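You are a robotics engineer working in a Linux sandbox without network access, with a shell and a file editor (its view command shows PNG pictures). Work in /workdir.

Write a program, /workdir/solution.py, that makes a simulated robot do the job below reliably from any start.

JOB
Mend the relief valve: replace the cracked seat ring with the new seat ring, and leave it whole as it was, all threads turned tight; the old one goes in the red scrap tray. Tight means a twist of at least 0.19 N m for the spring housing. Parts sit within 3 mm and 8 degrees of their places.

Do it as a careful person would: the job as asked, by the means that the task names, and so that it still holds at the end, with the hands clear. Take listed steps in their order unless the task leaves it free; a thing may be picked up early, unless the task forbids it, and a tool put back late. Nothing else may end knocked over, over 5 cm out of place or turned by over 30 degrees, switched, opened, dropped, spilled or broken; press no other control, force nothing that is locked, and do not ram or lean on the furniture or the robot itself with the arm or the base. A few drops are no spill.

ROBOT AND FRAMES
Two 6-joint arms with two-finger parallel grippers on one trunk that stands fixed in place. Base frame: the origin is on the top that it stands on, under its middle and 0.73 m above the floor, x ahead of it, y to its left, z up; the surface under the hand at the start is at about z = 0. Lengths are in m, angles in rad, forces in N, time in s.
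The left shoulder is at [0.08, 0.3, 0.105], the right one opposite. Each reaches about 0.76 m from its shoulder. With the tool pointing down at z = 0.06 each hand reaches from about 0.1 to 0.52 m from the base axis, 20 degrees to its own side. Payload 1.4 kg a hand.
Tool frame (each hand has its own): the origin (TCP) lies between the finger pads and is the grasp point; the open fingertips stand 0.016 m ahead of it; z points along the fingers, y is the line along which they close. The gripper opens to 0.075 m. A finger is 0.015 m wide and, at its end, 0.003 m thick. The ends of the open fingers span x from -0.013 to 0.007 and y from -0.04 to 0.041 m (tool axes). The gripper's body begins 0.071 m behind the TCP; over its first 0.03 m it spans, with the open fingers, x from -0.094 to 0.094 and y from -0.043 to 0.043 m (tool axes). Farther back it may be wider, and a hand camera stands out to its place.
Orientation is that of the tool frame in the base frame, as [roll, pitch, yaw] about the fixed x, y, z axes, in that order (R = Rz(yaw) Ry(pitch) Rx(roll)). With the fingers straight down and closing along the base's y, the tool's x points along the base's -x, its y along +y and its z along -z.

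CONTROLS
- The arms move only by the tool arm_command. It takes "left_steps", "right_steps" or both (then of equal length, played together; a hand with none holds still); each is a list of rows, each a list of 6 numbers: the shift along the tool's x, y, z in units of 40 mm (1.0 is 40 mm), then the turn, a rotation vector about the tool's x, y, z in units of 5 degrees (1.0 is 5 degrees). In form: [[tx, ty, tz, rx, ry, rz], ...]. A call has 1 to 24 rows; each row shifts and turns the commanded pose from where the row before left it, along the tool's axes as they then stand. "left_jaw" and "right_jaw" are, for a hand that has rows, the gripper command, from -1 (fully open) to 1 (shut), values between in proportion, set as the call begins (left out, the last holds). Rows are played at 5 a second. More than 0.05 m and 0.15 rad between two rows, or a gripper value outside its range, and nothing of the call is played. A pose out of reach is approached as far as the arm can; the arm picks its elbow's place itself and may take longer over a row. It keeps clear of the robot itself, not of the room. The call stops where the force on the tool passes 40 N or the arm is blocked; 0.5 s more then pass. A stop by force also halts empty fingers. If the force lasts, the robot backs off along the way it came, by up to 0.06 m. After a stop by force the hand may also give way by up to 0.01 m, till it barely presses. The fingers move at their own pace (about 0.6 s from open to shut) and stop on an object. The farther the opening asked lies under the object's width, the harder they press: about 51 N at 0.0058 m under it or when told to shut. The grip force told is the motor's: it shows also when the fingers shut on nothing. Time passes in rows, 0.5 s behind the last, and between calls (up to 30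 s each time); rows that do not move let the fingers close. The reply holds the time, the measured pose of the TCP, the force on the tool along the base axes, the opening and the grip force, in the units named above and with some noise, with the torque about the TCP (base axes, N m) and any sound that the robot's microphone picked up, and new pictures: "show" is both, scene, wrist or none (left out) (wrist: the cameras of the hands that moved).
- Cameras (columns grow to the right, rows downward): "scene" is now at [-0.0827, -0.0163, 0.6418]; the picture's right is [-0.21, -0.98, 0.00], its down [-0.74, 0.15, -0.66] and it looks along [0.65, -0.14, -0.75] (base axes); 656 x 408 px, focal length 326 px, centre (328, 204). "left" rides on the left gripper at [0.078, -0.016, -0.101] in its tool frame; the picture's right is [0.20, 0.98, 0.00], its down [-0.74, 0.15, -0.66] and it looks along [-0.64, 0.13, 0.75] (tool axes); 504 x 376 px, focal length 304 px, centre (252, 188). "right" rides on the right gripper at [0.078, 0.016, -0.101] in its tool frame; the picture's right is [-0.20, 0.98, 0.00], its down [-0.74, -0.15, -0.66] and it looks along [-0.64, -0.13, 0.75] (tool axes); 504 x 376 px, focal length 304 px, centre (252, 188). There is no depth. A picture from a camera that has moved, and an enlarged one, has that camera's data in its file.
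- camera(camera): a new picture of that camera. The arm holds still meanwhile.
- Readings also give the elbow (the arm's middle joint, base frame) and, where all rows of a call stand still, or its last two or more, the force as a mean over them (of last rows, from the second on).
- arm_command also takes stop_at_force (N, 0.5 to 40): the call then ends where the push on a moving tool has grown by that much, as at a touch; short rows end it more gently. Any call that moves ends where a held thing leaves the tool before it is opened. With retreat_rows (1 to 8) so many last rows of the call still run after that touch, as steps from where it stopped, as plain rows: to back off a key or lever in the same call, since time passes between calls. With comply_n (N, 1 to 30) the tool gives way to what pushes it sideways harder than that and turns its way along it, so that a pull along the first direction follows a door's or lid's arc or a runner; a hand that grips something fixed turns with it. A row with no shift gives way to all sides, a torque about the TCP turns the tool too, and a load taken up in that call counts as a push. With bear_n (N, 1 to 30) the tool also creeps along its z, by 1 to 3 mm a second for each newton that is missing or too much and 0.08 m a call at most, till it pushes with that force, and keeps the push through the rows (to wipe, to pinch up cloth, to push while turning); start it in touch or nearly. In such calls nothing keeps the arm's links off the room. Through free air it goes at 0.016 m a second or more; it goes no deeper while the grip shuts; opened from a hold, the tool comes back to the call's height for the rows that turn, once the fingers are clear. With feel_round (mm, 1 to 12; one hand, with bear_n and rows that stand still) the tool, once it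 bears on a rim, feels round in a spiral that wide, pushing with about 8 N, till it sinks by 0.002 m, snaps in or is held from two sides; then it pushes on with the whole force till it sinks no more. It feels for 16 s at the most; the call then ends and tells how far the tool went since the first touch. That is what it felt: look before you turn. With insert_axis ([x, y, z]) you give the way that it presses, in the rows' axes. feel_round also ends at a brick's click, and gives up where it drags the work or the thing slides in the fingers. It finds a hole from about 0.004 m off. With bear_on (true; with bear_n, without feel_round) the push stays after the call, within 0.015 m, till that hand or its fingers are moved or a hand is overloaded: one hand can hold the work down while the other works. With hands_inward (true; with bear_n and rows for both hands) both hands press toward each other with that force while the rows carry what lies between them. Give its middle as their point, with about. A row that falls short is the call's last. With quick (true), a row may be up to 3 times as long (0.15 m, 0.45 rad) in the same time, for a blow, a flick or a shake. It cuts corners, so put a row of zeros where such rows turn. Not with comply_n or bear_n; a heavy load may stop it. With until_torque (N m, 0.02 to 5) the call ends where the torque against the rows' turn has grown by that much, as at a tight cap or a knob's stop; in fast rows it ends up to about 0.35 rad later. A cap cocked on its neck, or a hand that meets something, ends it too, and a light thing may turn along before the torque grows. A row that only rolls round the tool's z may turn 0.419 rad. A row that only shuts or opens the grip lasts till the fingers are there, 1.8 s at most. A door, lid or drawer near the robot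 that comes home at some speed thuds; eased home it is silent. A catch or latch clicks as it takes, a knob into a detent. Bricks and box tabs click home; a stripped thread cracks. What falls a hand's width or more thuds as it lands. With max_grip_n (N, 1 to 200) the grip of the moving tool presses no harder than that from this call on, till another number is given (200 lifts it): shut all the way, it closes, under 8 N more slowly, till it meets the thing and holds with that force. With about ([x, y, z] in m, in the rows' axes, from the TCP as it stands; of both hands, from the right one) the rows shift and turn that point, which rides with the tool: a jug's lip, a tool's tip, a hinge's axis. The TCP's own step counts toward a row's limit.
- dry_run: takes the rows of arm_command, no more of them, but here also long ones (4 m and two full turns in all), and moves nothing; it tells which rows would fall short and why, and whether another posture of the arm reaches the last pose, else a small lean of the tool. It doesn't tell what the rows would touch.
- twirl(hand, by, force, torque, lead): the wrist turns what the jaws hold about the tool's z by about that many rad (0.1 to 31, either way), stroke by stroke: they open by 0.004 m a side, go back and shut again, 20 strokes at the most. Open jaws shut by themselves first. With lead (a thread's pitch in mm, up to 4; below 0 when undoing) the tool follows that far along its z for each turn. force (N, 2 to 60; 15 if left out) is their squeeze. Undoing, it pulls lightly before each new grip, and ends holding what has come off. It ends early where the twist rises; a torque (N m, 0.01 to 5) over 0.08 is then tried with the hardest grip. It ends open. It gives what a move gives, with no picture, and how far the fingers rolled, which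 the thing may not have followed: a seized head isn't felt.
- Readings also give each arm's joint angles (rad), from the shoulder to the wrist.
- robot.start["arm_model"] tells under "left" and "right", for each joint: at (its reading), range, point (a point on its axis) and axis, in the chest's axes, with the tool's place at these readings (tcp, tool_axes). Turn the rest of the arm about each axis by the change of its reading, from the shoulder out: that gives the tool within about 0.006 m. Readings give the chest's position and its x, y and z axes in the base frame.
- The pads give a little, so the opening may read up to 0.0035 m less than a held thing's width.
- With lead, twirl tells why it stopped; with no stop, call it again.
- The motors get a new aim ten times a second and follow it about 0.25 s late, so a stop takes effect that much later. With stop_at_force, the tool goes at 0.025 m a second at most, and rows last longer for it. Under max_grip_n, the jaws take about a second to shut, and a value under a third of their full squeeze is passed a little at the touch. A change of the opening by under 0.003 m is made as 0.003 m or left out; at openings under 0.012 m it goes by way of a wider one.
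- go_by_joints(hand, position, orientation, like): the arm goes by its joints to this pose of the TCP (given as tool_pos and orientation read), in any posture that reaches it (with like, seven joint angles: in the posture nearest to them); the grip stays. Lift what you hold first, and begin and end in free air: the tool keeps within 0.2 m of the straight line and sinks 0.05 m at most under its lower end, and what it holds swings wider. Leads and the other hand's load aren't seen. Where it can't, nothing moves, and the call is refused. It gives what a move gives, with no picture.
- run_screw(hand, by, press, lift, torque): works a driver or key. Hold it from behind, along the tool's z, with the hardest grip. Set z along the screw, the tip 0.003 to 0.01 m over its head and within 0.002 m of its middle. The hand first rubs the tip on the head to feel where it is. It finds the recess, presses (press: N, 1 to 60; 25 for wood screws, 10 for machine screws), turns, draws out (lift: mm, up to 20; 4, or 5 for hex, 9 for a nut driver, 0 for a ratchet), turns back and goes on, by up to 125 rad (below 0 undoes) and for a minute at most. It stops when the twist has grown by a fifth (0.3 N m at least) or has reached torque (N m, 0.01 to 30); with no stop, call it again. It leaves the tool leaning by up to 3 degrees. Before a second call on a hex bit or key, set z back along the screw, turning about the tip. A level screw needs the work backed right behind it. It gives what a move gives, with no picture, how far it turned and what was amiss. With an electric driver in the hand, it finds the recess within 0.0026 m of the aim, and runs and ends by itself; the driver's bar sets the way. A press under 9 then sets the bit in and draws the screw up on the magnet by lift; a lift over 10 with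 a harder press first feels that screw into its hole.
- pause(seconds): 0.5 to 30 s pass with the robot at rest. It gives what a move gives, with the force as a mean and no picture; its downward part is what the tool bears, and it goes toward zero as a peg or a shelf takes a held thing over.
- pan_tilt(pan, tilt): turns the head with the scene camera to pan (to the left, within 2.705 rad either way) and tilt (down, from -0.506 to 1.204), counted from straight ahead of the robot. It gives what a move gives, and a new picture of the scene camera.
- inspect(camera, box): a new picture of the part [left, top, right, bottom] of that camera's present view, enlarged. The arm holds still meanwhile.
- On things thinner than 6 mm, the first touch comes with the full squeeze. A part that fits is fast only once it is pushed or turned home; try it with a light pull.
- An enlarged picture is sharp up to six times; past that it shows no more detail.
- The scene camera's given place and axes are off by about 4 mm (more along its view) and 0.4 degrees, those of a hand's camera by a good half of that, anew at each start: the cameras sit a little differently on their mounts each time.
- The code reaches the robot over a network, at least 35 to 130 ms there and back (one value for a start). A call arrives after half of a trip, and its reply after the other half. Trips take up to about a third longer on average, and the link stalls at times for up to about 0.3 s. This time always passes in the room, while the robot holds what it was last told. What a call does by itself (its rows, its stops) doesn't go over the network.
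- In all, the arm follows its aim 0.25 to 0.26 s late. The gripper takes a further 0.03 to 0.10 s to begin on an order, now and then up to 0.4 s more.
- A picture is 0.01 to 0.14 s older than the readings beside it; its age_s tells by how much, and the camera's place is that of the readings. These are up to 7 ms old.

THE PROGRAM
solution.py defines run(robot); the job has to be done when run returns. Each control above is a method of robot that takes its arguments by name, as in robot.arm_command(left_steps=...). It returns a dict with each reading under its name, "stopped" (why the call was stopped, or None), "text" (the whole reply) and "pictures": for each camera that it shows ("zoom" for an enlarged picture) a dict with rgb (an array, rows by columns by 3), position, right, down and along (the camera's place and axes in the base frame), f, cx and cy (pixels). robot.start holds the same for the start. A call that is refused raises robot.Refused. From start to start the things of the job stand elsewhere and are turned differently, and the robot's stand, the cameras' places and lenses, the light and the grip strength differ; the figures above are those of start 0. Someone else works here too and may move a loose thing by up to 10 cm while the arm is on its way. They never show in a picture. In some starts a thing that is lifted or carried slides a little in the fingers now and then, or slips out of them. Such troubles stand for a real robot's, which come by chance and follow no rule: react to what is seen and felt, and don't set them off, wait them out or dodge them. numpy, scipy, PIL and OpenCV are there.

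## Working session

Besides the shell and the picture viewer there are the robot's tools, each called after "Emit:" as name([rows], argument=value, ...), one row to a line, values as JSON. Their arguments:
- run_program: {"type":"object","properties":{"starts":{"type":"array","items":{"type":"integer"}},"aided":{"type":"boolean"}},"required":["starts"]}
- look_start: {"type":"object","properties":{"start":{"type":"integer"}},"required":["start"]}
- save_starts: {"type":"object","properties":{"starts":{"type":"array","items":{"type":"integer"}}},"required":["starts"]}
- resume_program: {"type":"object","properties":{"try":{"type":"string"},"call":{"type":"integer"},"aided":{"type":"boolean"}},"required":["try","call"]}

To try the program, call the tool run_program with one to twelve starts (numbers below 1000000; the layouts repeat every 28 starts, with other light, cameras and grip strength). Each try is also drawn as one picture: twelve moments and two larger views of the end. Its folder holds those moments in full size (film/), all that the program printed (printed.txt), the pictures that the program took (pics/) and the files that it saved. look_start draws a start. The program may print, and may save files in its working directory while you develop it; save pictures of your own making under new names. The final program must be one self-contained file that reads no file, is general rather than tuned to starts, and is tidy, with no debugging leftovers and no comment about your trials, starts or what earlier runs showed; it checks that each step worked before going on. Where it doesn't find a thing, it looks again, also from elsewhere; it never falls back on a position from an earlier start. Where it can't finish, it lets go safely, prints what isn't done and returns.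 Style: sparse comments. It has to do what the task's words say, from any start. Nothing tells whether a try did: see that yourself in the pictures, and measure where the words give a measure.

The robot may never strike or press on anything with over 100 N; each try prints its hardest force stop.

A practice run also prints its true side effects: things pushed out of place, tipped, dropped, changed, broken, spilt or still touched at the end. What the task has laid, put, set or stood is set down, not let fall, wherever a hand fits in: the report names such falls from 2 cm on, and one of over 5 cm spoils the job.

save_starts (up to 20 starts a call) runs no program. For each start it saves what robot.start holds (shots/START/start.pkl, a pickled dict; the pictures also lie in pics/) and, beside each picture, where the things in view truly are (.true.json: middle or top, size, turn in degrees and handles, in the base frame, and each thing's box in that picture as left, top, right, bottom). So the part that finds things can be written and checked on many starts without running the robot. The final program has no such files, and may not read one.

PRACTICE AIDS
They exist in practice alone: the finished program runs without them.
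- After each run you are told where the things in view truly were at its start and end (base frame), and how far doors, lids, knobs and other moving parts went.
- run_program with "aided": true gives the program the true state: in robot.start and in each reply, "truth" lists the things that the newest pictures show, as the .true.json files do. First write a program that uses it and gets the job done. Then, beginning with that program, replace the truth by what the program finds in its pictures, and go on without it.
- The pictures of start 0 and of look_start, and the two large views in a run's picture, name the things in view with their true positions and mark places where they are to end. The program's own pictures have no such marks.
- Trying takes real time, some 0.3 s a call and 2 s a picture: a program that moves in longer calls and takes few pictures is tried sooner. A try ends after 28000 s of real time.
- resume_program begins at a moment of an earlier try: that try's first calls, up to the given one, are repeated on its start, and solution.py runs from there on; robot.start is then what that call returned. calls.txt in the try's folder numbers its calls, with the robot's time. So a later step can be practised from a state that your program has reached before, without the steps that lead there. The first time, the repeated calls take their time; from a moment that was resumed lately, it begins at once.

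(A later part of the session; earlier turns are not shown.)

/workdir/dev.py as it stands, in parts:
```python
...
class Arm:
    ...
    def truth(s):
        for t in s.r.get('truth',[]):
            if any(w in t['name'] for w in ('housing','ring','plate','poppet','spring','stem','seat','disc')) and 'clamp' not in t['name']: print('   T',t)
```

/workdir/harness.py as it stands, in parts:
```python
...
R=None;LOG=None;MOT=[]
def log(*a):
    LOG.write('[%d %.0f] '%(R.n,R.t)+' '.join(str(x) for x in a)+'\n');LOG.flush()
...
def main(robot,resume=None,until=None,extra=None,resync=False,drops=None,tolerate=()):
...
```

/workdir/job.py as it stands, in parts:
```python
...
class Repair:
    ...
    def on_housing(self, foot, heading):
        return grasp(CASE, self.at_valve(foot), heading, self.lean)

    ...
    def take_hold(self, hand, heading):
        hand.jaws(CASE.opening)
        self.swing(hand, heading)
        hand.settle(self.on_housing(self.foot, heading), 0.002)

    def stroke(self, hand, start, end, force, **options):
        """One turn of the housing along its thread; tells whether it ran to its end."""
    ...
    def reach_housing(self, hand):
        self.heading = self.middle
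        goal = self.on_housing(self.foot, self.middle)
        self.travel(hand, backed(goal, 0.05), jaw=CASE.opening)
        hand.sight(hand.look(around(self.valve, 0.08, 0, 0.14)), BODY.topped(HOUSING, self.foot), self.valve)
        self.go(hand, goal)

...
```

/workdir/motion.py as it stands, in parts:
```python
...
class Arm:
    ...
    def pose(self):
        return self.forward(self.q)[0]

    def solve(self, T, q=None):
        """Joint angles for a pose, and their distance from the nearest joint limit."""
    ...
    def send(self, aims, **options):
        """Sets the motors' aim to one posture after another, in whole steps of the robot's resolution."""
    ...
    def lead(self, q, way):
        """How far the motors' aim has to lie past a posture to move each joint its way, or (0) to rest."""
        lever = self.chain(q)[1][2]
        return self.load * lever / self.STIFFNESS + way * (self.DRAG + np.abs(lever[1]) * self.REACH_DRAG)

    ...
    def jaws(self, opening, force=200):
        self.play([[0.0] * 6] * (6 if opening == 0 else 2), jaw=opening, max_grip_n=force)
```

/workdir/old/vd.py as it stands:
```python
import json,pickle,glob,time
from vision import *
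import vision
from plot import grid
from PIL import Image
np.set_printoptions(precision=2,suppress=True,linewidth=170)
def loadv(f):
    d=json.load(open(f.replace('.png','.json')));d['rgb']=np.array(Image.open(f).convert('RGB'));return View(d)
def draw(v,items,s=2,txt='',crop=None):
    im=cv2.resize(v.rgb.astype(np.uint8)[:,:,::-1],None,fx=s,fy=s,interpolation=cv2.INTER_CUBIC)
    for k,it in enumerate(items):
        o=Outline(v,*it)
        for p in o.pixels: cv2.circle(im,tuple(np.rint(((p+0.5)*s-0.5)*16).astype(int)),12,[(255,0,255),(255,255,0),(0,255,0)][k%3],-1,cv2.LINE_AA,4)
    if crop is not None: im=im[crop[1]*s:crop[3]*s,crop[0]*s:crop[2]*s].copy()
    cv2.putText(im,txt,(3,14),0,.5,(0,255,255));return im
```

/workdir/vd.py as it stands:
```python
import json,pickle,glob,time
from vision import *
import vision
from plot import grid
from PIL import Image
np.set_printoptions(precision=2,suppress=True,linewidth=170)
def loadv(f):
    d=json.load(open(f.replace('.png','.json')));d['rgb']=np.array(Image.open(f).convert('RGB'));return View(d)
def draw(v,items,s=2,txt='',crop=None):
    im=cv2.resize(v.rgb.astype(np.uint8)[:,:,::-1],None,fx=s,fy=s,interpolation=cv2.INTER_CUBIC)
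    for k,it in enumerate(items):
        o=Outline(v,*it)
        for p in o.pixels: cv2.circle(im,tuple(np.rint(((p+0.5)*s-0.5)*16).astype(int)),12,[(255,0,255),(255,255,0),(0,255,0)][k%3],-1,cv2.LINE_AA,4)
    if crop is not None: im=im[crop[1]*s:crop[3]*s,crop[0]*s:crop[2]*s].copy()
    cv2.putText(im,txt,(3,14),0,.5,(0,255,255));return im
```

```bash
cd /workdir && grep "T \|stroke\|STOP" runs/052_start203/log.txt | cut -c1-170 | sed 's/middle.: //'
```

```text
[325 446] T 0.075 2 hd -7.6 op 74.9 {'centre': [0.33, 0.18, 0.103], 'yaw': -87.0, 'tilt': 0, 'foot_top_z': [0.056, 0.149]}
[327 448] T 0.075 4 hd -24.6 op 74.9 {'centre': [0.33, 0.18, 0.103], 'yaw': -87.0, 'tilt': 0, 'foot_top_z': [0.056, 0.149]}
[330 449] T None 3 hd -24.7 op 74.9 {'centre': [0.33, 0.18, 0.103], 'yaw': -87.0, 'tilt': 0, 'foot_top_z': [0.056, 0.149]}
[332 450] T 0.075 2 hd -24.7 op 74.9 {'centre': [0.33, 0.18, 0.103], 'yaw': -87.0, 'tilt': 0, 'foot_top_z': [0.056, 0.149]}
[334 453] T None 13 hd 66.5 op 74.9 {'centre': [0.33, 0.18, 0.103], 'yaw': -87.0, 'tilt': 0, 'foot_top_z': [0.056, 0.149]}
[336 457] T 0 6 hd 67.3 op 44.9 {'centre': [0.33, 0.18, 0.103], 'yaw': -87.0, 'tilt': 0, 'foot_top_z': [0.056, 0.149]}
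[339 466] T None 26 hd -116.0 op 44.9 {'centre': [0.33, 0.18, 0.102], 'yaw': 90.0, 'tilt': 0, 'foot_top_z': [0.055, 0.148]}
[339 466] stroke 1.16 -> -2.02 (-2.04) Mz 0.1 op 44.9
[341 467] T 0.075 2 hd -116.5 op 74.9 {'centre': [0.33, 0.18, 0.102], 'yaw': 90.0, 'tilt': 0, 'foot_top_z': [0.055, 0.148]}
[344 473] T None 26 hd 66.9 op 74.9 {'centre': [0.33, 0.18, 0.102], 'yaw': 90.0, 'tilt': 0, 'foot_top_z': [0.055, 0.148]}
[346 477] T 0 6 hd 67.1 op 44.5 {'centre': [0.33, 0.18, 0.102], 'yaw': 90.0, 'tilt': 0, 'foot_top_z': [0.055, 0.148]}
[349 485] T None 25 hd -116.3 op 44.5 {'centre': [0.33, 0.18, 0.101], 'yaw': -94.0, 'tilt': 0, 'foot_top_z': [0.055, 0.148]}
[349 485] stroke 1.16 -> -2.03 (-2.04) Mz 0.06 op 44.5
[351 486] T 0.075 2 hd -116.6 op 74.9 {'centre': [0.33, 0.18, 0.101], 'yaw': -94.0, 'tilt': 0, 'foot_top_z': [0.055, 0.148]}
[354 493] T None 26 hd 66.7 op 74.9 {'centre': [0.33, 0.18, 0.101], 'yaw': -94.0, 'tilt': 0, 'foot_top_z': [0.055, 0.148]}
[356 497] T 0 6 hd 67.2 op 44.1 {'centre': [0.33, 0.18, 0.101], 'yaw': -94.0, 'tilt': 0, 'foot_top_z': [0.055, 0.148]}
[359 505] T None 26 hd -116.3 op 43.7 {'centre': [0.33, 0.18, 0.1], 'yaw': 80.0, 'tilt': 0, 'foot_top_z': [0.054, 0.147]}
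[359 505] stroke 1.16 -> -2.03 (-2.04) Mz 0.13 op 43.7
[361 507] T 0.075 2 hd -116.8 op 74.5 {'centre': [0.33, 0.18, 0.1], 'yaw': 80.0, 'tilt': 0, 'foot_top_z': [0.054, 0.147]}
[364 513] T None 26 hd 66.6 op 74.5 {'centre': [0.33, 0.18, 0.1], 'yaw': 80.0, 'tilt': 0, 'foot_top_z': [0.054, 0.147]}
[366 517] T 0 6 hd 67.2 op 43.7 {'centre': [0.33, 0.18, 0.1], 'yaw': 80.0, 'tilt': 0, 'foot_top_z': [0.054, 0.147]}
[369 526] T None 26 hd -116.1 op 43.7 {'centre': [0.33, 0.18, 0.1], 'yaw': -101.0, 'tilt': 0, 'foot_top_z': [0.053, 0.146]}
[369 526] stroke 1.16 -> -2.03 (-2.04) Mz 0.12 op 43.7
[371 527] T 0.075 2 hd -116.5 op 74.9 {'centre': [0.33, 0.18, 0.1], 'yaw': -101.0, 'tilt': 0, 'foot_top_z': [0.053, 0.146]}
[374 534] T None 26 hd 67.0 op 74.9 {'centre': [0.33, 0.18, 0.1], 'yaw': -101.0, 'tilt': 0, 'foot_top_z': [0.053, 0.146]}
[376 538] T 0 6 hd 67.2 op 44.1 {'centre': [0.33, 0.18, 0.1], 'yaw': -101.0, 'tilt': 0, 'foot_top_z': [0.053, 0.146]}
[379 547] T None 25 hd -116.6 op 43.3 {'centre': [0.33, 0.18, 0.099], 'yaw': 79.0, 'tilt': 0, 'foot_top_z': [0.052, 0.145]}
[379 547] stroke 1.16 -> -2.03 (-2.04) Mz 0.13 op 43.3
[381 548] T 0.075 2 hd -116.5 op 74.9 {'centre': [0.33, 0.18, 0.099], 'yaw': 79.0, 'tilt': 0, 'foot_top_z': [0.052, 0.145]}
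[384 554] T None 25 hd 66.6 op 74.9 {'centre': [0.33, 0.18, 0.099], 'yaw': 79.0, 'tilt': 0, 'foot_top_z': [0.052, 0.145]}
[386 558] T 0 6 hd 67.2 op 44.1 {'centre': [0.33, 0.18, 0.099], 'yaw': 79.0, 'tilt': 0, 'foot_top_z': [0.052, 0.145]}
[389 569] T None 26 hd -116.5 op 43.3 {'centre': [0.33, 0.18, 0.098], 'yaw': -101.0, 'tilt': 0, 'foot_top_z': [0.052, 0.145]}
[389 569] stroke 1.16 -> -2.03 (-2.04) Mz 0.05 op 43.3
[391 570] T 0.075 2 hd -116.9 op 74.9 {'centre': [0.33, 0.18, 0.098], 'yaw': -101.0, 'tilt': 0, 'foot_top_z': [0.052, 0.145]}
[394 576] T None 26 hd 66.8 op 74.9 {'centre': [0.33, 0.18, 0.098], 'yaw': -101.0, 'tilt': 0, 'foot_top_z': [0.052, 0.145]}
[396 580] T 0 6 hd 67.3 op 44.1 {'centre': [0.33, 0.18, 0.098], 'yaw': -101.0, 'tilt': 0, 'foot_top_z': [0.052, 0.145]}
[399 590] T None 26 hd -116.2 op 43.3 {'centre': [0.33, 0.18, 0.097], 'yaw': 79.0, 'tilt': 0, 'foot_top_z': [0.051, 0.144]}
[399 590] stroke 1.16 -> -2.03 (-2.04) Mz 0.12 op 43.3
[401 591] T 0.075 2 hd -116.6 op 74.9 {'centre': [0.33, 0.18, 0.097], 'yaw': 78.0, 'tilt': 0, 'foot_top_z': [0.051, 0.144]}
[404 597] T None 26 hd 66.9 op 74.9 {'centre': [0.33, 0.18, 0.097], 'yaw': 78.0, 'tilt': 0, 'foot_top_z': [0.051, 0.144]}
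[406 601] T 0 6 hd 67.1 op 44.1 {'centre': [0.33, 0.18, 0.097], 'yaw': 79.0, 'tilt': 0, 'foot_top_z': [0.051, 0.144]}
[407 610]   STOP arm_command stopped in row 23 (left hand): the torque grew by the amount asked; the commanded pose is now the measured one
[408 610] T None 25 hd -93.7 op 43.3 {'centre': [0.33, 0.18, 0.097], 'yaw': -79.0, 'tilt': 0, 'foot_top_z': [0.05, 0.143]}
[408 610] stroke 1.16 -> -1.63 (-2.04) Mz -0.07 op 43.3
[410 611] T 0.075 2 hd -93.7 op 74.9 {'centre': [0.33, 0.18, 0.097], 'yaw': -79.0, 'tilt': 0, 'foot_top_z': [0.05, 0.143]}
[412 614] T None 12 hd -7.5 op 74.9 {'centre': [0.33, 0.18, 0.097], 'yaw': -79.0, 'tilt': 0, 'foot_top_z': [0.05, 0.143]}
[414 616] T 0 6 hd -7.3 op 43.7 {'centre': [0.33, 0.18, 0.097], 'yaw': -79.0, 'tilt': 0, 'foot_top_z': [0.05, 0.143]}
[415 620]   STOP arm_command stopped in row 12 (left hand): the torque grew by the amount asked; the commanded pose is now the measured one
[416 620] T None 31 hd -15.5 op 43.7 {'centre': [0.33, 0.18, 0.097], 'yaw': -88.0, 'tilt': 0, 'foot_top_z': [0.05, 0.143]}
[416 620] stroke -0.14 -> -0.27 (-0.74) Mz 0.13 op 43.7
[418 622] T 0.075 2 hd -15.6 op 74.9 {'centre': [0.33, 0.18, 0.097], 'yaw': -88.0, 'tilt': 0, 'foot_top_z': [0.05, 0.143]}
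[420 623] T None 2 hd -8.4 op 74.9 {'centre': [0.33, 0.18, 0.097], 'yaw': -88.0, 'tilt': 0, 'foot_top_z': [0.05, 0.143]}
[422 626] T 0 6 hd -8.5 op 43.7 {'centre': [0.33, 0.18, 0.097], 'yaw': -88.0, 'tilt': 0, 'foot_top_z': [0.05, 0.143]}
[423 628]   STOP arm_command stopped in row 4 (left hand): the torque grew by the amount asked; the commanded pose is now the measured one
[424 628] T None 30 hd -11.6 op 43.3 {'centre': [0.33, 0.18, 0.097], 'yaw': -88.0, 'tilt': 0, 'foot_top_z': [0.05, 0.143]}
[424 628] stroke -0.14 -> -0.20 (-0.74) Mz 0.01 op 43.3
[426 629] T 0.075 2 hd -11.7 op 74.9 {'centre': [0.33, 0.18, 0.097], 'yaw': -88.0, 'tilt': 0, 'foot_top_z': [0.05, 0.143]}
[428 630] T None 3 hd -12.1 op 74.9 {'centre': [0.33, 0.18, 0.097], 'yaw': -88.0, 'tilt': 0, 'foot_top_z': [0.05, 0.143]}
[430 633] T None 11 hd 29.3 op 74.9 {'centre': [0.33, 0.18, 0.097], 'yaw': -88.0, 'tilt': 0, 'foot_top_z': [0.05, 0.143]}
```

```bash
cd /workdir && cat > solution.py <<'E'
import sys; sys.path.insert(0,'/workdir')
import harness,job,motion,numpy as np
def extra(J,R,log):
    h=J.main;low,high=J.sweep
    J.reach_housing(h)
    for _ in range(7): J.stroke(h,high,low,15)
    J.stroke(h,high,high-1.75,15)
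    def show(tag):
        rep=h.reply;R.camera(camera='scene');t=R.truth['spring housing']
        qa=harness.MOT[-1]['aims'][0]
        log('T',tag,'hd %.1f'%np.degrees(J.heading),'op %.1f'%(h.opening*1e3),'yaw',t['yaw'],'M',rep['left_moment'],'F',rep['left_ft_force'],((qa-h.q)*1e3).round(0))
    a=J.middle+0.7
    J.take_hold(h,a);h.jaws(0,45);show('grip')
    def step(hd):
        q,_=h.solve(J.on_housing(J.foot,hd),h.q)
        way=np.sign(q-step.q);step.q=q
        h.send([q+h.lead(q,way)])
        ax=h.pose[:3,1];J.heading=np.arctan2(-ax[0],ax[1]);show('cmd %.1f'%np.degrees(hd))
    step.q=h.q
    for k in range(1,31): step(a-0.04*k)
    for k in range(29,4,-1): step(a-0.04*k)
    h.jaws(0.075)
def run(robot): harness.main(robot,resume=('051_start203','fit_housing'),until='',extra=extra)
E
```

```text
(no output)
```

Emit:
resume_program(try="051_start203", call=323, aided=true)

```text
start 203: the program ran to its end; ended at 636 s after 165 calls; force stops 0; side effects: none; picture: runs/053_start203/film.png
truly, at the start (base frame, m): new seat ring middle [0.325, -0.016, 0.006], turned 150.0 degrees; spring housing middle [0.33, 0.18, 0.097], turned -90.0 degrees; scrap top [0.283, -0.127, 0.004], turned -95.0 degrees; ear defenders middle [0.42, -0.31, 0.041], turned -78.0 degrees; small parts board middle [0.34, 0.4, 0.015], turned -90.0 degrees; red scrap tray middle [0.283, -0.127, 0.018], turned -95.0 degrees; relief valve leaflet middle [0.581, 0.047, 0.133], turned -80.0 degrees; hex key set middle [0.54, 0.6, 0.014], turned -80.0 degrees; spring clamp middle [0.369, 0.7, 0.012], turned -20.0 degrees
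truly, at the end (base frame, m): spring housing middle [0.33, 0.18, 0.097], turned -43.0 degrees; cracked seat ring middle [0.284, -0.12, 0.01], turned -128.0 degrees; scrap top [0.283, -0.127, 0.004], turned -95.0 degrees; ear defenders middle [0.42, -0.31, 0.041], turned -78.0 degrees; red scrap tray middle [0.283, -0.127, 0.018], turned -95.0 degrees; small parts board middle [0.34, 0.4, 0.015], turned -90.0 degrees; relief valve leaflet middle [0.581, 0.047, 0.133], turned -80.0 degrees
```

```bash
cd /workdir && grep "T \|STOP" runs/053_start203/log.txt | cut -d' ' -f3- | cut -c1-170
```

```text
T grip hd 14.9 op 44.5 yaw -19.0 M [-0.2, -0.1, -0.04] F [-1.8, 1.7, 0.1] [ -1.  11. -11.  11.   3.   5.]
T cmd 12.9 hd 13.4 op 44.5 yaw -21.0 M [0.07, 0.16, 0.07] F [2.9, -2.7, 2.6] [ -6.  -6.   6.  -6. -15. -14.]
T cmd 10.6 hd 11.1 op 44.5 yaw -23.0 M [0.18, 0.2, 0.08] F [2.9, -3.0, 2.9] [ -6.  -6.   6.  -6. -12. -14.]
T cmd 8.3 hd 8.7 op 44.5 yaw -26.0 M [0.14, 0.17, 0.11] F [3.3, -4.4, 4.1] [ -6.  -5.   5.  -4. -13. -12.]
T cmd 6.0 hd 6.4 op 44.5 yaw -28.0 M [0.2, -0.05, 0.16] F [-1.4, -1.5, 0.2] [ -5.  -7.   6.  -6. -11. -12.]
T cmd 3.7 hd 4.0 op 44.5 yaw -30.0 M [0.16, -0.03, 0.11] F [-2.1, -1.0, 1.5] [ -5.  -8.   7.  -6. -11. -11.]
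T cmd 1.4 hd 2.1 op 44.5 yaw -32.0 M [-0.05, 0.19, 0.1] F [2.4, -1.5, 2.0] [ -7.  -7.   7.  -6. -16. -18.]
T cmd -0.9 hd -0.1 op 44.5 yaw -35.0 M [0.08, 0.24, 0.1] F [3.1, -2.6, 2.7] [ -7.  -8.   8.  -8. -17. -20.]
T cmd -3.2 hd -2.4 op 44.5 yaw -37.0 M [-0.01, -0.02, 0.11] F [1.9, -1.8, 0.6] [ -7. -10.   9.  -8. -15. -21.]
T cmd -5.5 hd -5.0 op 44.5 yaw -39.0 M [-0.1, 0.03, 0.08] F [2.6, -3.1, 1.7] [ -5. -11.  11.  -9. -11. -15.]
T cmd -7.7 hd -7.0 op 44.5 yaw -41.0 M [-0.13, -0.12, 0.15] F [3.1, -2.1, -0.1] [ -7. -12.  12. -11. -15. -20.]
T cmd -10.0 hd -9.8 op 44.5 yaw -44.0 M [0.03, 0.01, 0.14] F [2.9, -2.7, 1.8] [ -4. -14.  14. -12.  -7. -11.]
T cmd -12.3 hd -12.0 op 44.5 yaw -47.0 M [0.08, -0.01, 0.12] F [0.3, -2.5, -0.8] [ -5.  -9.   8.  -6.  -9. -11.]
T cmd -14.6 hd -14.0 op 44.5 yaw -49.0 M [-0.1, 0.05, 0.12] F [2.7, -2.6, 2.9] [ -7.  -8.   8.  -6. -13. -18.]
T cmd -16.9 hd -16.5 op 44.5 yaw -51.0 M [-0.1, 0.01, 0.13] F [2.5, -2.0, 1.7] [ -5. -10.   9.  -8.  -9. -13.]
T cmd -19.2 hd -18.7 op 44.5 yaw -53.0 M [-0.04, -0.01, 0.15] F [1.5, -3.4, 2.2] [ -6. -11.  11.  -8. -10. -15.]
T cmd -21.5 hd -21.0 op 44.5 yaw -56.0 M [-0.04, 0.05, 0.14] F [2.0, -2.1, 2.8] [ -5. -11.  11.  -9.  -9. -16.]
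T cmd -23.8 hd -23.5 op 44.5 yaw -58.0 M [0.07, 0.04, 0.08] F [2.1, -2.3, 2.1] [ -5. -12.  11.  -9.  -8. -13.]
T cmd -26.1 hd -25.9 op 44.5 yaw -60.0 M [0.02, -0.1, 0.07] F [-1.9, -0.2, 0.3] [ -6.   6.  -8.   9.  -7. -11.]
T cmd -28.4 hd -28.1 op 44.5 yaw -63.0 M [0.12, -0.03, 0.13] F [-2.4, -1.6, -0.1] [ -5.   7.  -9.  11.  -7. -12.]
T cmd -30.7 hd -30.1 op 44.5 yaw -65.0 M [0.11, -0.05, 0.18] F [-1.5, -0.6, 0.7] [ -6.   8. -11.  12.  -9. -17.]
T cmd -33.0 hd -32.3 op 44.5 yaw -67.0 M [0.1, -0.06, 0.24] F [-3.3, -0.7, -0.7] [ -5.   8. -11.  13.  -9. -19.]
T cmd -35.2 hd -34.9 op 44.5 yaw -69.0 M [0.12, -0.32, 0.22] F [-4.4, -1.4, 0.9] [ -5.   8. -11.  13.  -6. -15.]
T cmd -37.5 hd -36.6 op 44.5 yaw -71.0 M [0.17, -0.18, 0.24] F [-3.8, -0.9, 0.4] [ -6.  10. -13.  15. -11. -24.]
T cmd -39.8 hd -39.1 op 44.5 yaw -74.0 M [0.14, -0.35, 0.29] F [-4.6, -1.2, -0.1] [ -6.   7. -10.  12.  -9. -21.]
T cmd -42.1 hd -40.9 op 44.5 yaw -75.0 M [0.06, -0.3, 0.37] F [-6.0, -0.6, -0.9] [ -6.   7. -10.  12. -12. -30.]
T cmd -44.4 hd -43.2 op 44.5 yaw -78.0 M [0.25, -0.02, 0.35] F [-2.4, -3.3, 0.0] [ -6.  10. -13.  16. -11. -30.]
T cmd -46.7 hd -45.5 op 44.5 yaw -80.0 M [0.2, -0.3, 0.3] F [-2.6, -1.0, -0.6] [ -6.   6.  -9.  12. -12. -29.]
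T cmd -49.0 hd -47.0 op 44.5 yaw -81.0 M [0.06, -0.07, 0.36] F [-3.3, -1.8, 0.1] [ -8.   9. -13.  17. -17. -44.]
T cmd -51.3 hd -49.3 op 44.5 yaw -83.0 M [-0.07, 0.07, 0.33] F [-2.8, -1.5, 0.0] [ -8.  11. -15.  19. -16. -45.]
T cmd -53.6 hd -51.3 op 44.5 yaw -85.0 M [-0.08, 0.18, 0.35] F [-2.2, -2.3, 0.0] [ -7.  15. -19.  24. -15. -49.]
T cmd -51.3 hd -51.2 op 44.5 yaw -85.0 M [-0.03, 0.27, -0.02] F [2.7, -1.0, 1.0] [ 3. -8.  5. -3. 13.  0.]
T cmd -49.0 hd -50.6 op 44.5 yaw -85.0 M [-0.14, 0.28, -0.3] F [2.2, 1.8, 0.9] [  4. -11.   8.  -8.  23.  30.]
T cmd -46.7 hd -48.7 op 44.5 yaw -84.0 M [-0.11, 0.21, -0.45] F [3.8, -0.2, 1.8] [  1. -15.  13. -14.  20.  36.]
T cmd -44.4 hd -46.6 op 44.5 yaw -82.0 M [0.02, -0.07, -0.44] F [2.7, 0.3, 1.4] [  3. -13.  11. -11.  22.  39.]
T cmd -42.1 hd -44.5 op 44.5 yaw -80.0 M [0.05, 0.09, -0.39] F [4.1, 0.2, 1.6] [ 5. -9.  7. -7. 26. 43.]
T cmd -39.8 hd -41.9 op 44.5 yaw -79.0 M [0.02, 0.06, -0.34] F [2.6, 0.6, 0.4] [  3. -12.   9.  -8.  24.  37.]
T cmd -37.5 hd -39.4 op 44.5 yaw -76.0 M [-0.03, 0.12, -0.32] F [4.1, 0.4, 1.5] [ 3. -9.  6. -4. 22. 32.]
T cmd -35.2 hd -36.8 op 44.1 yaw -76.0 M [0.06, -0.07, -0.28] F [2.1, -0.3, 1.9] [  2. -11.   8.  -6.  20.  29.]
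T cmd -33.0 hd -34.2 op 43.7 yaw -76.0 M [0.04, -0.03, -0.15] F [3.5, -0.3, 2.3] [ 4. -8.  5. -4. 21. 23.]
T cmd -30.7 hd -31.8 op 43.3 yaw -76.0 M [-0.09, 0.2, -0.15] F [2.3, 0.7, -2.3] [ 1. -9.  5. -1. 16. 21.]
T cmd -28.4 hd -30.4 op 43.3 yaw -76.0 M [0.01, -0.02, -0.32] F [2.2, -0.9, 0.6] [  5. -10.   6.  -1.  24.  36.]
T cmd -26.1 hd -27.8 op 43.3 yaw -73.0 M [0.05, -0.12, -0.29] F [1.7, 0.1, 0.0] [  4. -10.   7.  -2.  22.  32.]
T cmd -23.8 hd -25.4 op 43.3 yaw -71.0 M [0.02, -0.17, -0.23] F [1.2, 0.5, 0.8] [  4. -11.   7.  -2.  21.  31.]
T cmd -21.5 hd -23.4 op 43.3 yaw -69.0 M [0.07, -0.24, -0.24] F [-1.3, 0.3, 0.1] [  5.   8. -12.  16.  23.  35.]
T cmd -19.2 hd -20.7 op 43.3 yaw -66.0 M [-0.01, -0.14, -0.15] F [-0.3, 1.5, -0.9] [  2.   8. -12.  16.  18.  27.]
T cmd -16.9 hd -18.1 op 43.3 yaw -63.0 M [0.2, -0.09, -0.15] F [-1.1, 0.6, -0.3] [  2.   9. -14.  18.  15.  22.]
T cmd -14.6 hd -15.4 op 43.3 yaw -61.0 M [0.22, 0.02, -0.12] F [-0.7, 1.3, -0.6] [  2.  10. -14.  19.  12.  16.]
T cmd -12.3 hd -13.1 op 43.3 yaw -58.0 M [0.2, 0.01, -0.01] F [-0.7, -0.5, 0.3] [  3.   9. -12.  17.  12.  17.]
T cmd -10.0 hd -10.9 op 43.3 yaw -56.0 M [0.17, 0.04, -0.1] F [-2.1, 1.5, -0.9] [  2.  11. -15.  19.  12.  18.]
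T cmd -7.7 hd -8.5 op 43.3 yaw -54.0 M [0.27, -0.01, -0.13] F [0.7, 1.1, -0.4] [  2.   7. -10.  14.  12.  15.]
T cmd -5.5 hd -6.1 op 43.3 yaw -51.0 M [0.19, 0.08, -0.12] F [-1.5, 1.2, -0.3] [  2.   7. -11.  15.  11.  14.]
T cmd -3.2 hd -4.0 op 43.3 yaw -49.0 M [0.21, 0.04, -0.09] F [-1.6, 0.7, 1.3] [  3.  10. -14.  18.  12.  18.]
T cmd -0.9 hd -2.1 op 43.3 yaw -47.0 M [0.27, 0.02, -0.07] F [-1.8, 1.1, -0.3] [  4.  12. -16.  21.  14.  26.]
T cmd 1.4 hd 0.4 op 43.3 yaw -45.0 M [0.15, -0.1, -0.07] F [-2.3, 1.8, -0.4] [  5.   8. -11.  15.  14.  22.]
T cmd 3.7 hd 2.5 op 43.3 yaw -43.0 M [0.28, 0.02, -0.05] F [-1.4, 1.3, -0.2] [  5.  11. -14.  20.  16.  27.]
```

```bash
cd /workdir && cat > solution.py <<'E'
import sys; sys.path.insert(0,'/workdir')
import harness,job,motion,numpy as np
def extra(J,R,log):
    h=J.main;low,high=J.sweep
    J.reach_housing(h)
    for _ in range(7): J.stroke(h,high,low,15)
    J.stroke(h,high,high-2.5,15)
    def show(tag):
        rep=h.reply;R.camera(camera='scene');t=R.truth['spring housing']
        qa=harness.MOT[-1]['aims'][0]
        log('T',tag,'hd %.1f'%np.degrees(J.heading),'op %.1f'%(h.opening*1e3),'yaw',t['yaw'],'M',rep['left_moment'],'g',rep['left_grip_force'],((qa-h.q)*1e3).round(0))
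    def step(hd):
        q,_=h.solve(J.on_housing(J.foot,hd),h.q)
        way=np.sign(q-step.q);step.q=q
        h.send([q+h.lead(q,way)])
        ax=h.pose[:3,1];J.heading=np.arctan2(-ax[0],ax[1]);show('cmd %.1f'%np.degrees(hd))
    for f,n in ((15,12),(30,14),(45,12)):
        a=J.middle+0.3
        J.take_hold(h,a);h.jaws(0,f);show('grip %d'%f);step.q=h.q
        for k in range(1,n+1): step(a-(0.06 if f==15 else 0.03)*k)
    h.jaws(0.075)
def run(robot): harness.main(robot,resume=('051_start203','fit_housing'),until='',extra=extra)
E
```

```text
(no output)
```

Emit:
resume_program(try="051_start203", call=323, aided=true)

```text
start 203: the program ran to its end; ended at 639 s after 139 calls; force stops 0; side effects: none; picture: runs/054_start203/film.png
truly, at the start (base frame, m): new seat ring middle [0.325, -0.016, 0.006], turned 150.0 degrees; spring housing middle [0.33, 0.18, 0.097], turned -90.0 degrees; scrap top [0.283, -0.127, 0.004], turned -95.0 degrees; ear defenders middle [0.42, -0.31, 0.041], turned -78.0 degrees; small parts board middle [0.34, 0.4, 0.015], turned -90.0 degrees; red scrap tray middle [0.283, -0.127, 0.018], turned -95.0 degrees; relief valve leaflet middle [0.581, 0.047, 0.133], turned -80.0 degrees; hex key set middle [0.54, 0.6, 0.014], turned -80.0 degrees; spring clamp middle [0.369, 0.7, 0.012], turned -20.0 degrees
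truly, at the end (base frame, m): spring housing middle [0.33, 0.18, 0.097], turned -88.0 degrees; cracked seat ring middle [0.284, -0.12, 0.01], turned -128.0 degrees; scrap top [0.283, -0.127, 0.004], turned -95.0 degrees; ear defenders middle [0.42, -0.31, 0.041], turned -78.0 degrees; small parts board middle [0.34, 0.4, 0.015], turned -90.0 degrees; red scrap tray middle [0.283, -0.127, 0.018], turned -95.0 degrees; relief valve leaflet middle [0.581, 0.047, 0.133], turned -80.0 degrees
```

```bash
cd /workdir && grep "T \|STOP\|SOUND" runs/054_start203/log.txt | cut -d' ' -f3- | cut -c1-170
```

```text
T grip 15 hd -7.9 op 44.5 yaw -61.0 M [-0.13, 0.01, -0.08] g 13.1 [-1.  6. -8.  7.  4.  2.]
T cmd -11.2 hd -10.5 op 44.5 yaw -64.0 M [0.1, 0.11, 0.18] g 12.7 [ -7. -16.  14. -13. -14. -19.]
T cmd -14.6 hd -14.0 op 44.1 yaw -65.0 M [0.18, 0.03, 0.12] g 11.3 [ -7.  -9.   5.  -3. -14. -17.]
T cmd -18.1 hd -17.6 op 43.7 yaw -65.0 M [0.19, 0.07, 0.13] g 15.9 [ -6.  -9.   6.   0. -12. -14.]
T cmd -21.5 hd -20.9 op 43.3 yaw -67.0 M [0.06, 0.07, 0.07] g 14.9 [ -8.  -8.   4.   4. -14. -18.]
T cmd -24.9 hd -24.0 op 43.3 yaw -70.0 M [0.03, 0.13, 0.25] g 14.7 [ -8.  -9.   4.   4. -14. -25.]
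T cmd -28.4 hd -27.1 op 43.3 yaw -73.0 M [0.23, -0.19, 0.35] g 14.5 [ -7.   6. -11.  18. -15. -29.]
T cmd -31.8 hd -30.5 op 43.3 yaw -76.0 M [0.08, -0.11, 0.33] g 14.0 [ -7.   7. -12.  20. -13. -31.]
T cmd -35.2 hd -33.9 op 43.3 yaw -79.0 M [0.07, -0.22, 0.22] g 14.9 [ -6.   7. -12.  19. -10. -32.]
T cmd -38.7 hd -37.0 op 43.3 yaw -82.0 M [0.03, -0.12, 0.44] g 14.5 [ -7.   4. -10.  17. -13. -39.]
T cmd -42.1 hd -40.4 op 43.3 yaw -85.0 M [0.06, -0.05, 0.45] g 15.0 [ -7.   7. -12.  19. -13. -39.]
T cmd -45.6 hd -43.7 op 43.7 yaw -88.0 M [0.04, -0.19, 0.43] g 15.9 [ -7.   4.  -9.  17. -12. -42.]
T cmd -49.0 hd -46.7 op 44.1 yaw -88.0 M [0.17, -0.23, 0.5] g 18.6 [ -7.   8. -14.  26. -11. -52.]
T grip 30 hd -7.9 op 44.1 yaw -88.0 M [-0.12, -0.05, -0.04] g 27.1 [  0.   8. -14.  10.   5.   2.]
T cmd -9.5 hd -9.0 op 43.7 yaw -88.0 M [0.19, 0.09, 0.15] g 25.7 [ -7. -12. -12.  -6. -13. -15.]
T cmd -11.2 hd -11.1 op 43.3 yaw -88.0 M [0.2, 0.1, 0.11] g 30.2 [ -6.  -7.   0.   3. -11.  -7.]
T cmd -12.9 hd -12.0 op 43.3 yaw -88.0 M [0.67, 0.12, 0.39] g 30.9 [ -4. -10.   2.   2. -11. -22.]
T cmd -14.6 hd -12.2 op 43.3 yaw -88.0 M [0.45, 0.06, 0.54] g 30.2 [ -8.  -9.   1.   1. -23. -49.]
T cmd -16.3 hd -12.8 op 43.3 yaw -88.0 M [0.4, 0.08, 0.75] g 30.2 [ -9. -10.   2.   2. -30. -68.]
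T cmd -18.1 hd -14.2 op 43.7 yaw -88.0 M [0.39, 0.02, 0.82] g 31.1 [ -6.  -7.  -1.   6. -26. -73.]
T cmd -19.8 hd -15.0 op 43.7 yaw -88.0 M [0.24, 0.05, 0.87] g 32.4 [ -8.  -8.   0.   6. -33. -90.]
T cmd -21.5 hd -17.0 op 44.1 yaw -88.0 M [0.35, -0.01, 0.8] g 33.4 [ -7.  -9.  -1.  11. -32. -84.]
T cmd -23.2 hd -19.4 op 44.1 yaw -88.0 M [0.32, -0.04, 0.71] g 33.1 [ -7. -10.  -0.  14. -27. -72.]
T cmd -24.9 hd -21.4 op 44.5 yaw -88.0 M [0.12, -0.21, 0.64] g 31.7 [ -6.   6. -17.  33. -23. -69.]
T cmd -26.7 hd -23.2 op 44.5 yaw -88.0 M [0.11, -0.12, 0.67] g 32.8 [ -4.   4. -16.  36. -20. -66.]
T cmd -28.4 hd -25.1 op 44.5 yaw -88.0 M [0.19, -0.06, 0.67] g 32.7 [ -8.   3. -16.  39. -24. -66.]
T cmd -30.1 hd -27.1 op 44.5 yaw -88.0 M [0.19, -0.03, 0.6] g 32.8 [ -7.   1. -14.  41. -20. -60.]
T cmd -31.8 hd -30.9 op 44.1 yaw -88.0 M [-0.07, -0.04, 0.23] g 30.3 [ -4.  -4. -11.  42.  -3. -27.]
T grip 45 hd -7.9 op 44.1 yaw -88.0 M [-0.27, -0.16, -0.18] g 42.1 [  1.   9. -14.  12.   9.   4.]
T cmd -9.5 hd -9.0 op 43.7 yaw -88.0 M [0.18, 0.06, 0.13] g 41.4 [ -5. -11. -10.  -8. -11. -15.]
T cmd -11.2 hd -10.7 op 43.3 yaw -88.0 M [0.12, 0.11, 0.14] g 40.0 [ -8. -12.   9.  -7. -15. -15.]
T cmd -12.9 hd -11.9 op 43.3 yaw -88.0 M [0.3, 0.18, 0.3] g 39.3 [ -8. -14.  10.  -7. -16. -25.]
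T cmd -14.6 hd -12.2 op 43.3 yaw -88.0 M [0.56, 0.02, 0.62] g 39.6 [ -9. -14.  11.  -9. -25. -50.]
T cmd -16.3 hd -12.9 op 43.3 yaw -88.0 M [0.71, -0.02, 0.81] g 39.1 [ -7. -15.  12.  -8. -26. -67.]
T cmd -18.1 hd -13.8 op 43.3 yaw -88.0 M [0.55, 0.01, 1.01] g 40.0 [ -6. -15.  10.  -6. -28. -80.]
T cmd -19.8 hd -14.2 op 43.3 yaw -88.0 M [0.28, -0.08, 0.98] g 40.2 [  -7.  -16.   11.   -7.  -37. -102.]
T cmd -21.5 hd -16.3 op 43.7 yaw -88.0 M [0.36, 0.1, 1.07] g 42.2 [ -4. -17.  10.  -3. -29. -95.]
T cmd -23.2 hd -18.1 op 44.1 yaw -88.0 M [0.36, 0.04, 0.98] g 43.3 [ -7. -17.  11.   0. -33. -95.]
T cmd -24.9 hd -19.9 op 44.1 yaw -88.0 M [0.35, -0.06, 0.96] g 43.1 [ -5.   1.  -8.  21. -31. -93.]
T cmd -26.7 hd -22.4 op 44.5 yaw -88.0 M [0.4, -0.03, 0.93] g 44.8 [ -6.   1.  -9.  27. -27. -81.]
T cmd -28.4 hd -23.9 op 44.5 yaw -88.0 M [0.21, -0.23, 0.84] g 45.9 [ -7.  -2.  -7.  28. -29. -85.]
```

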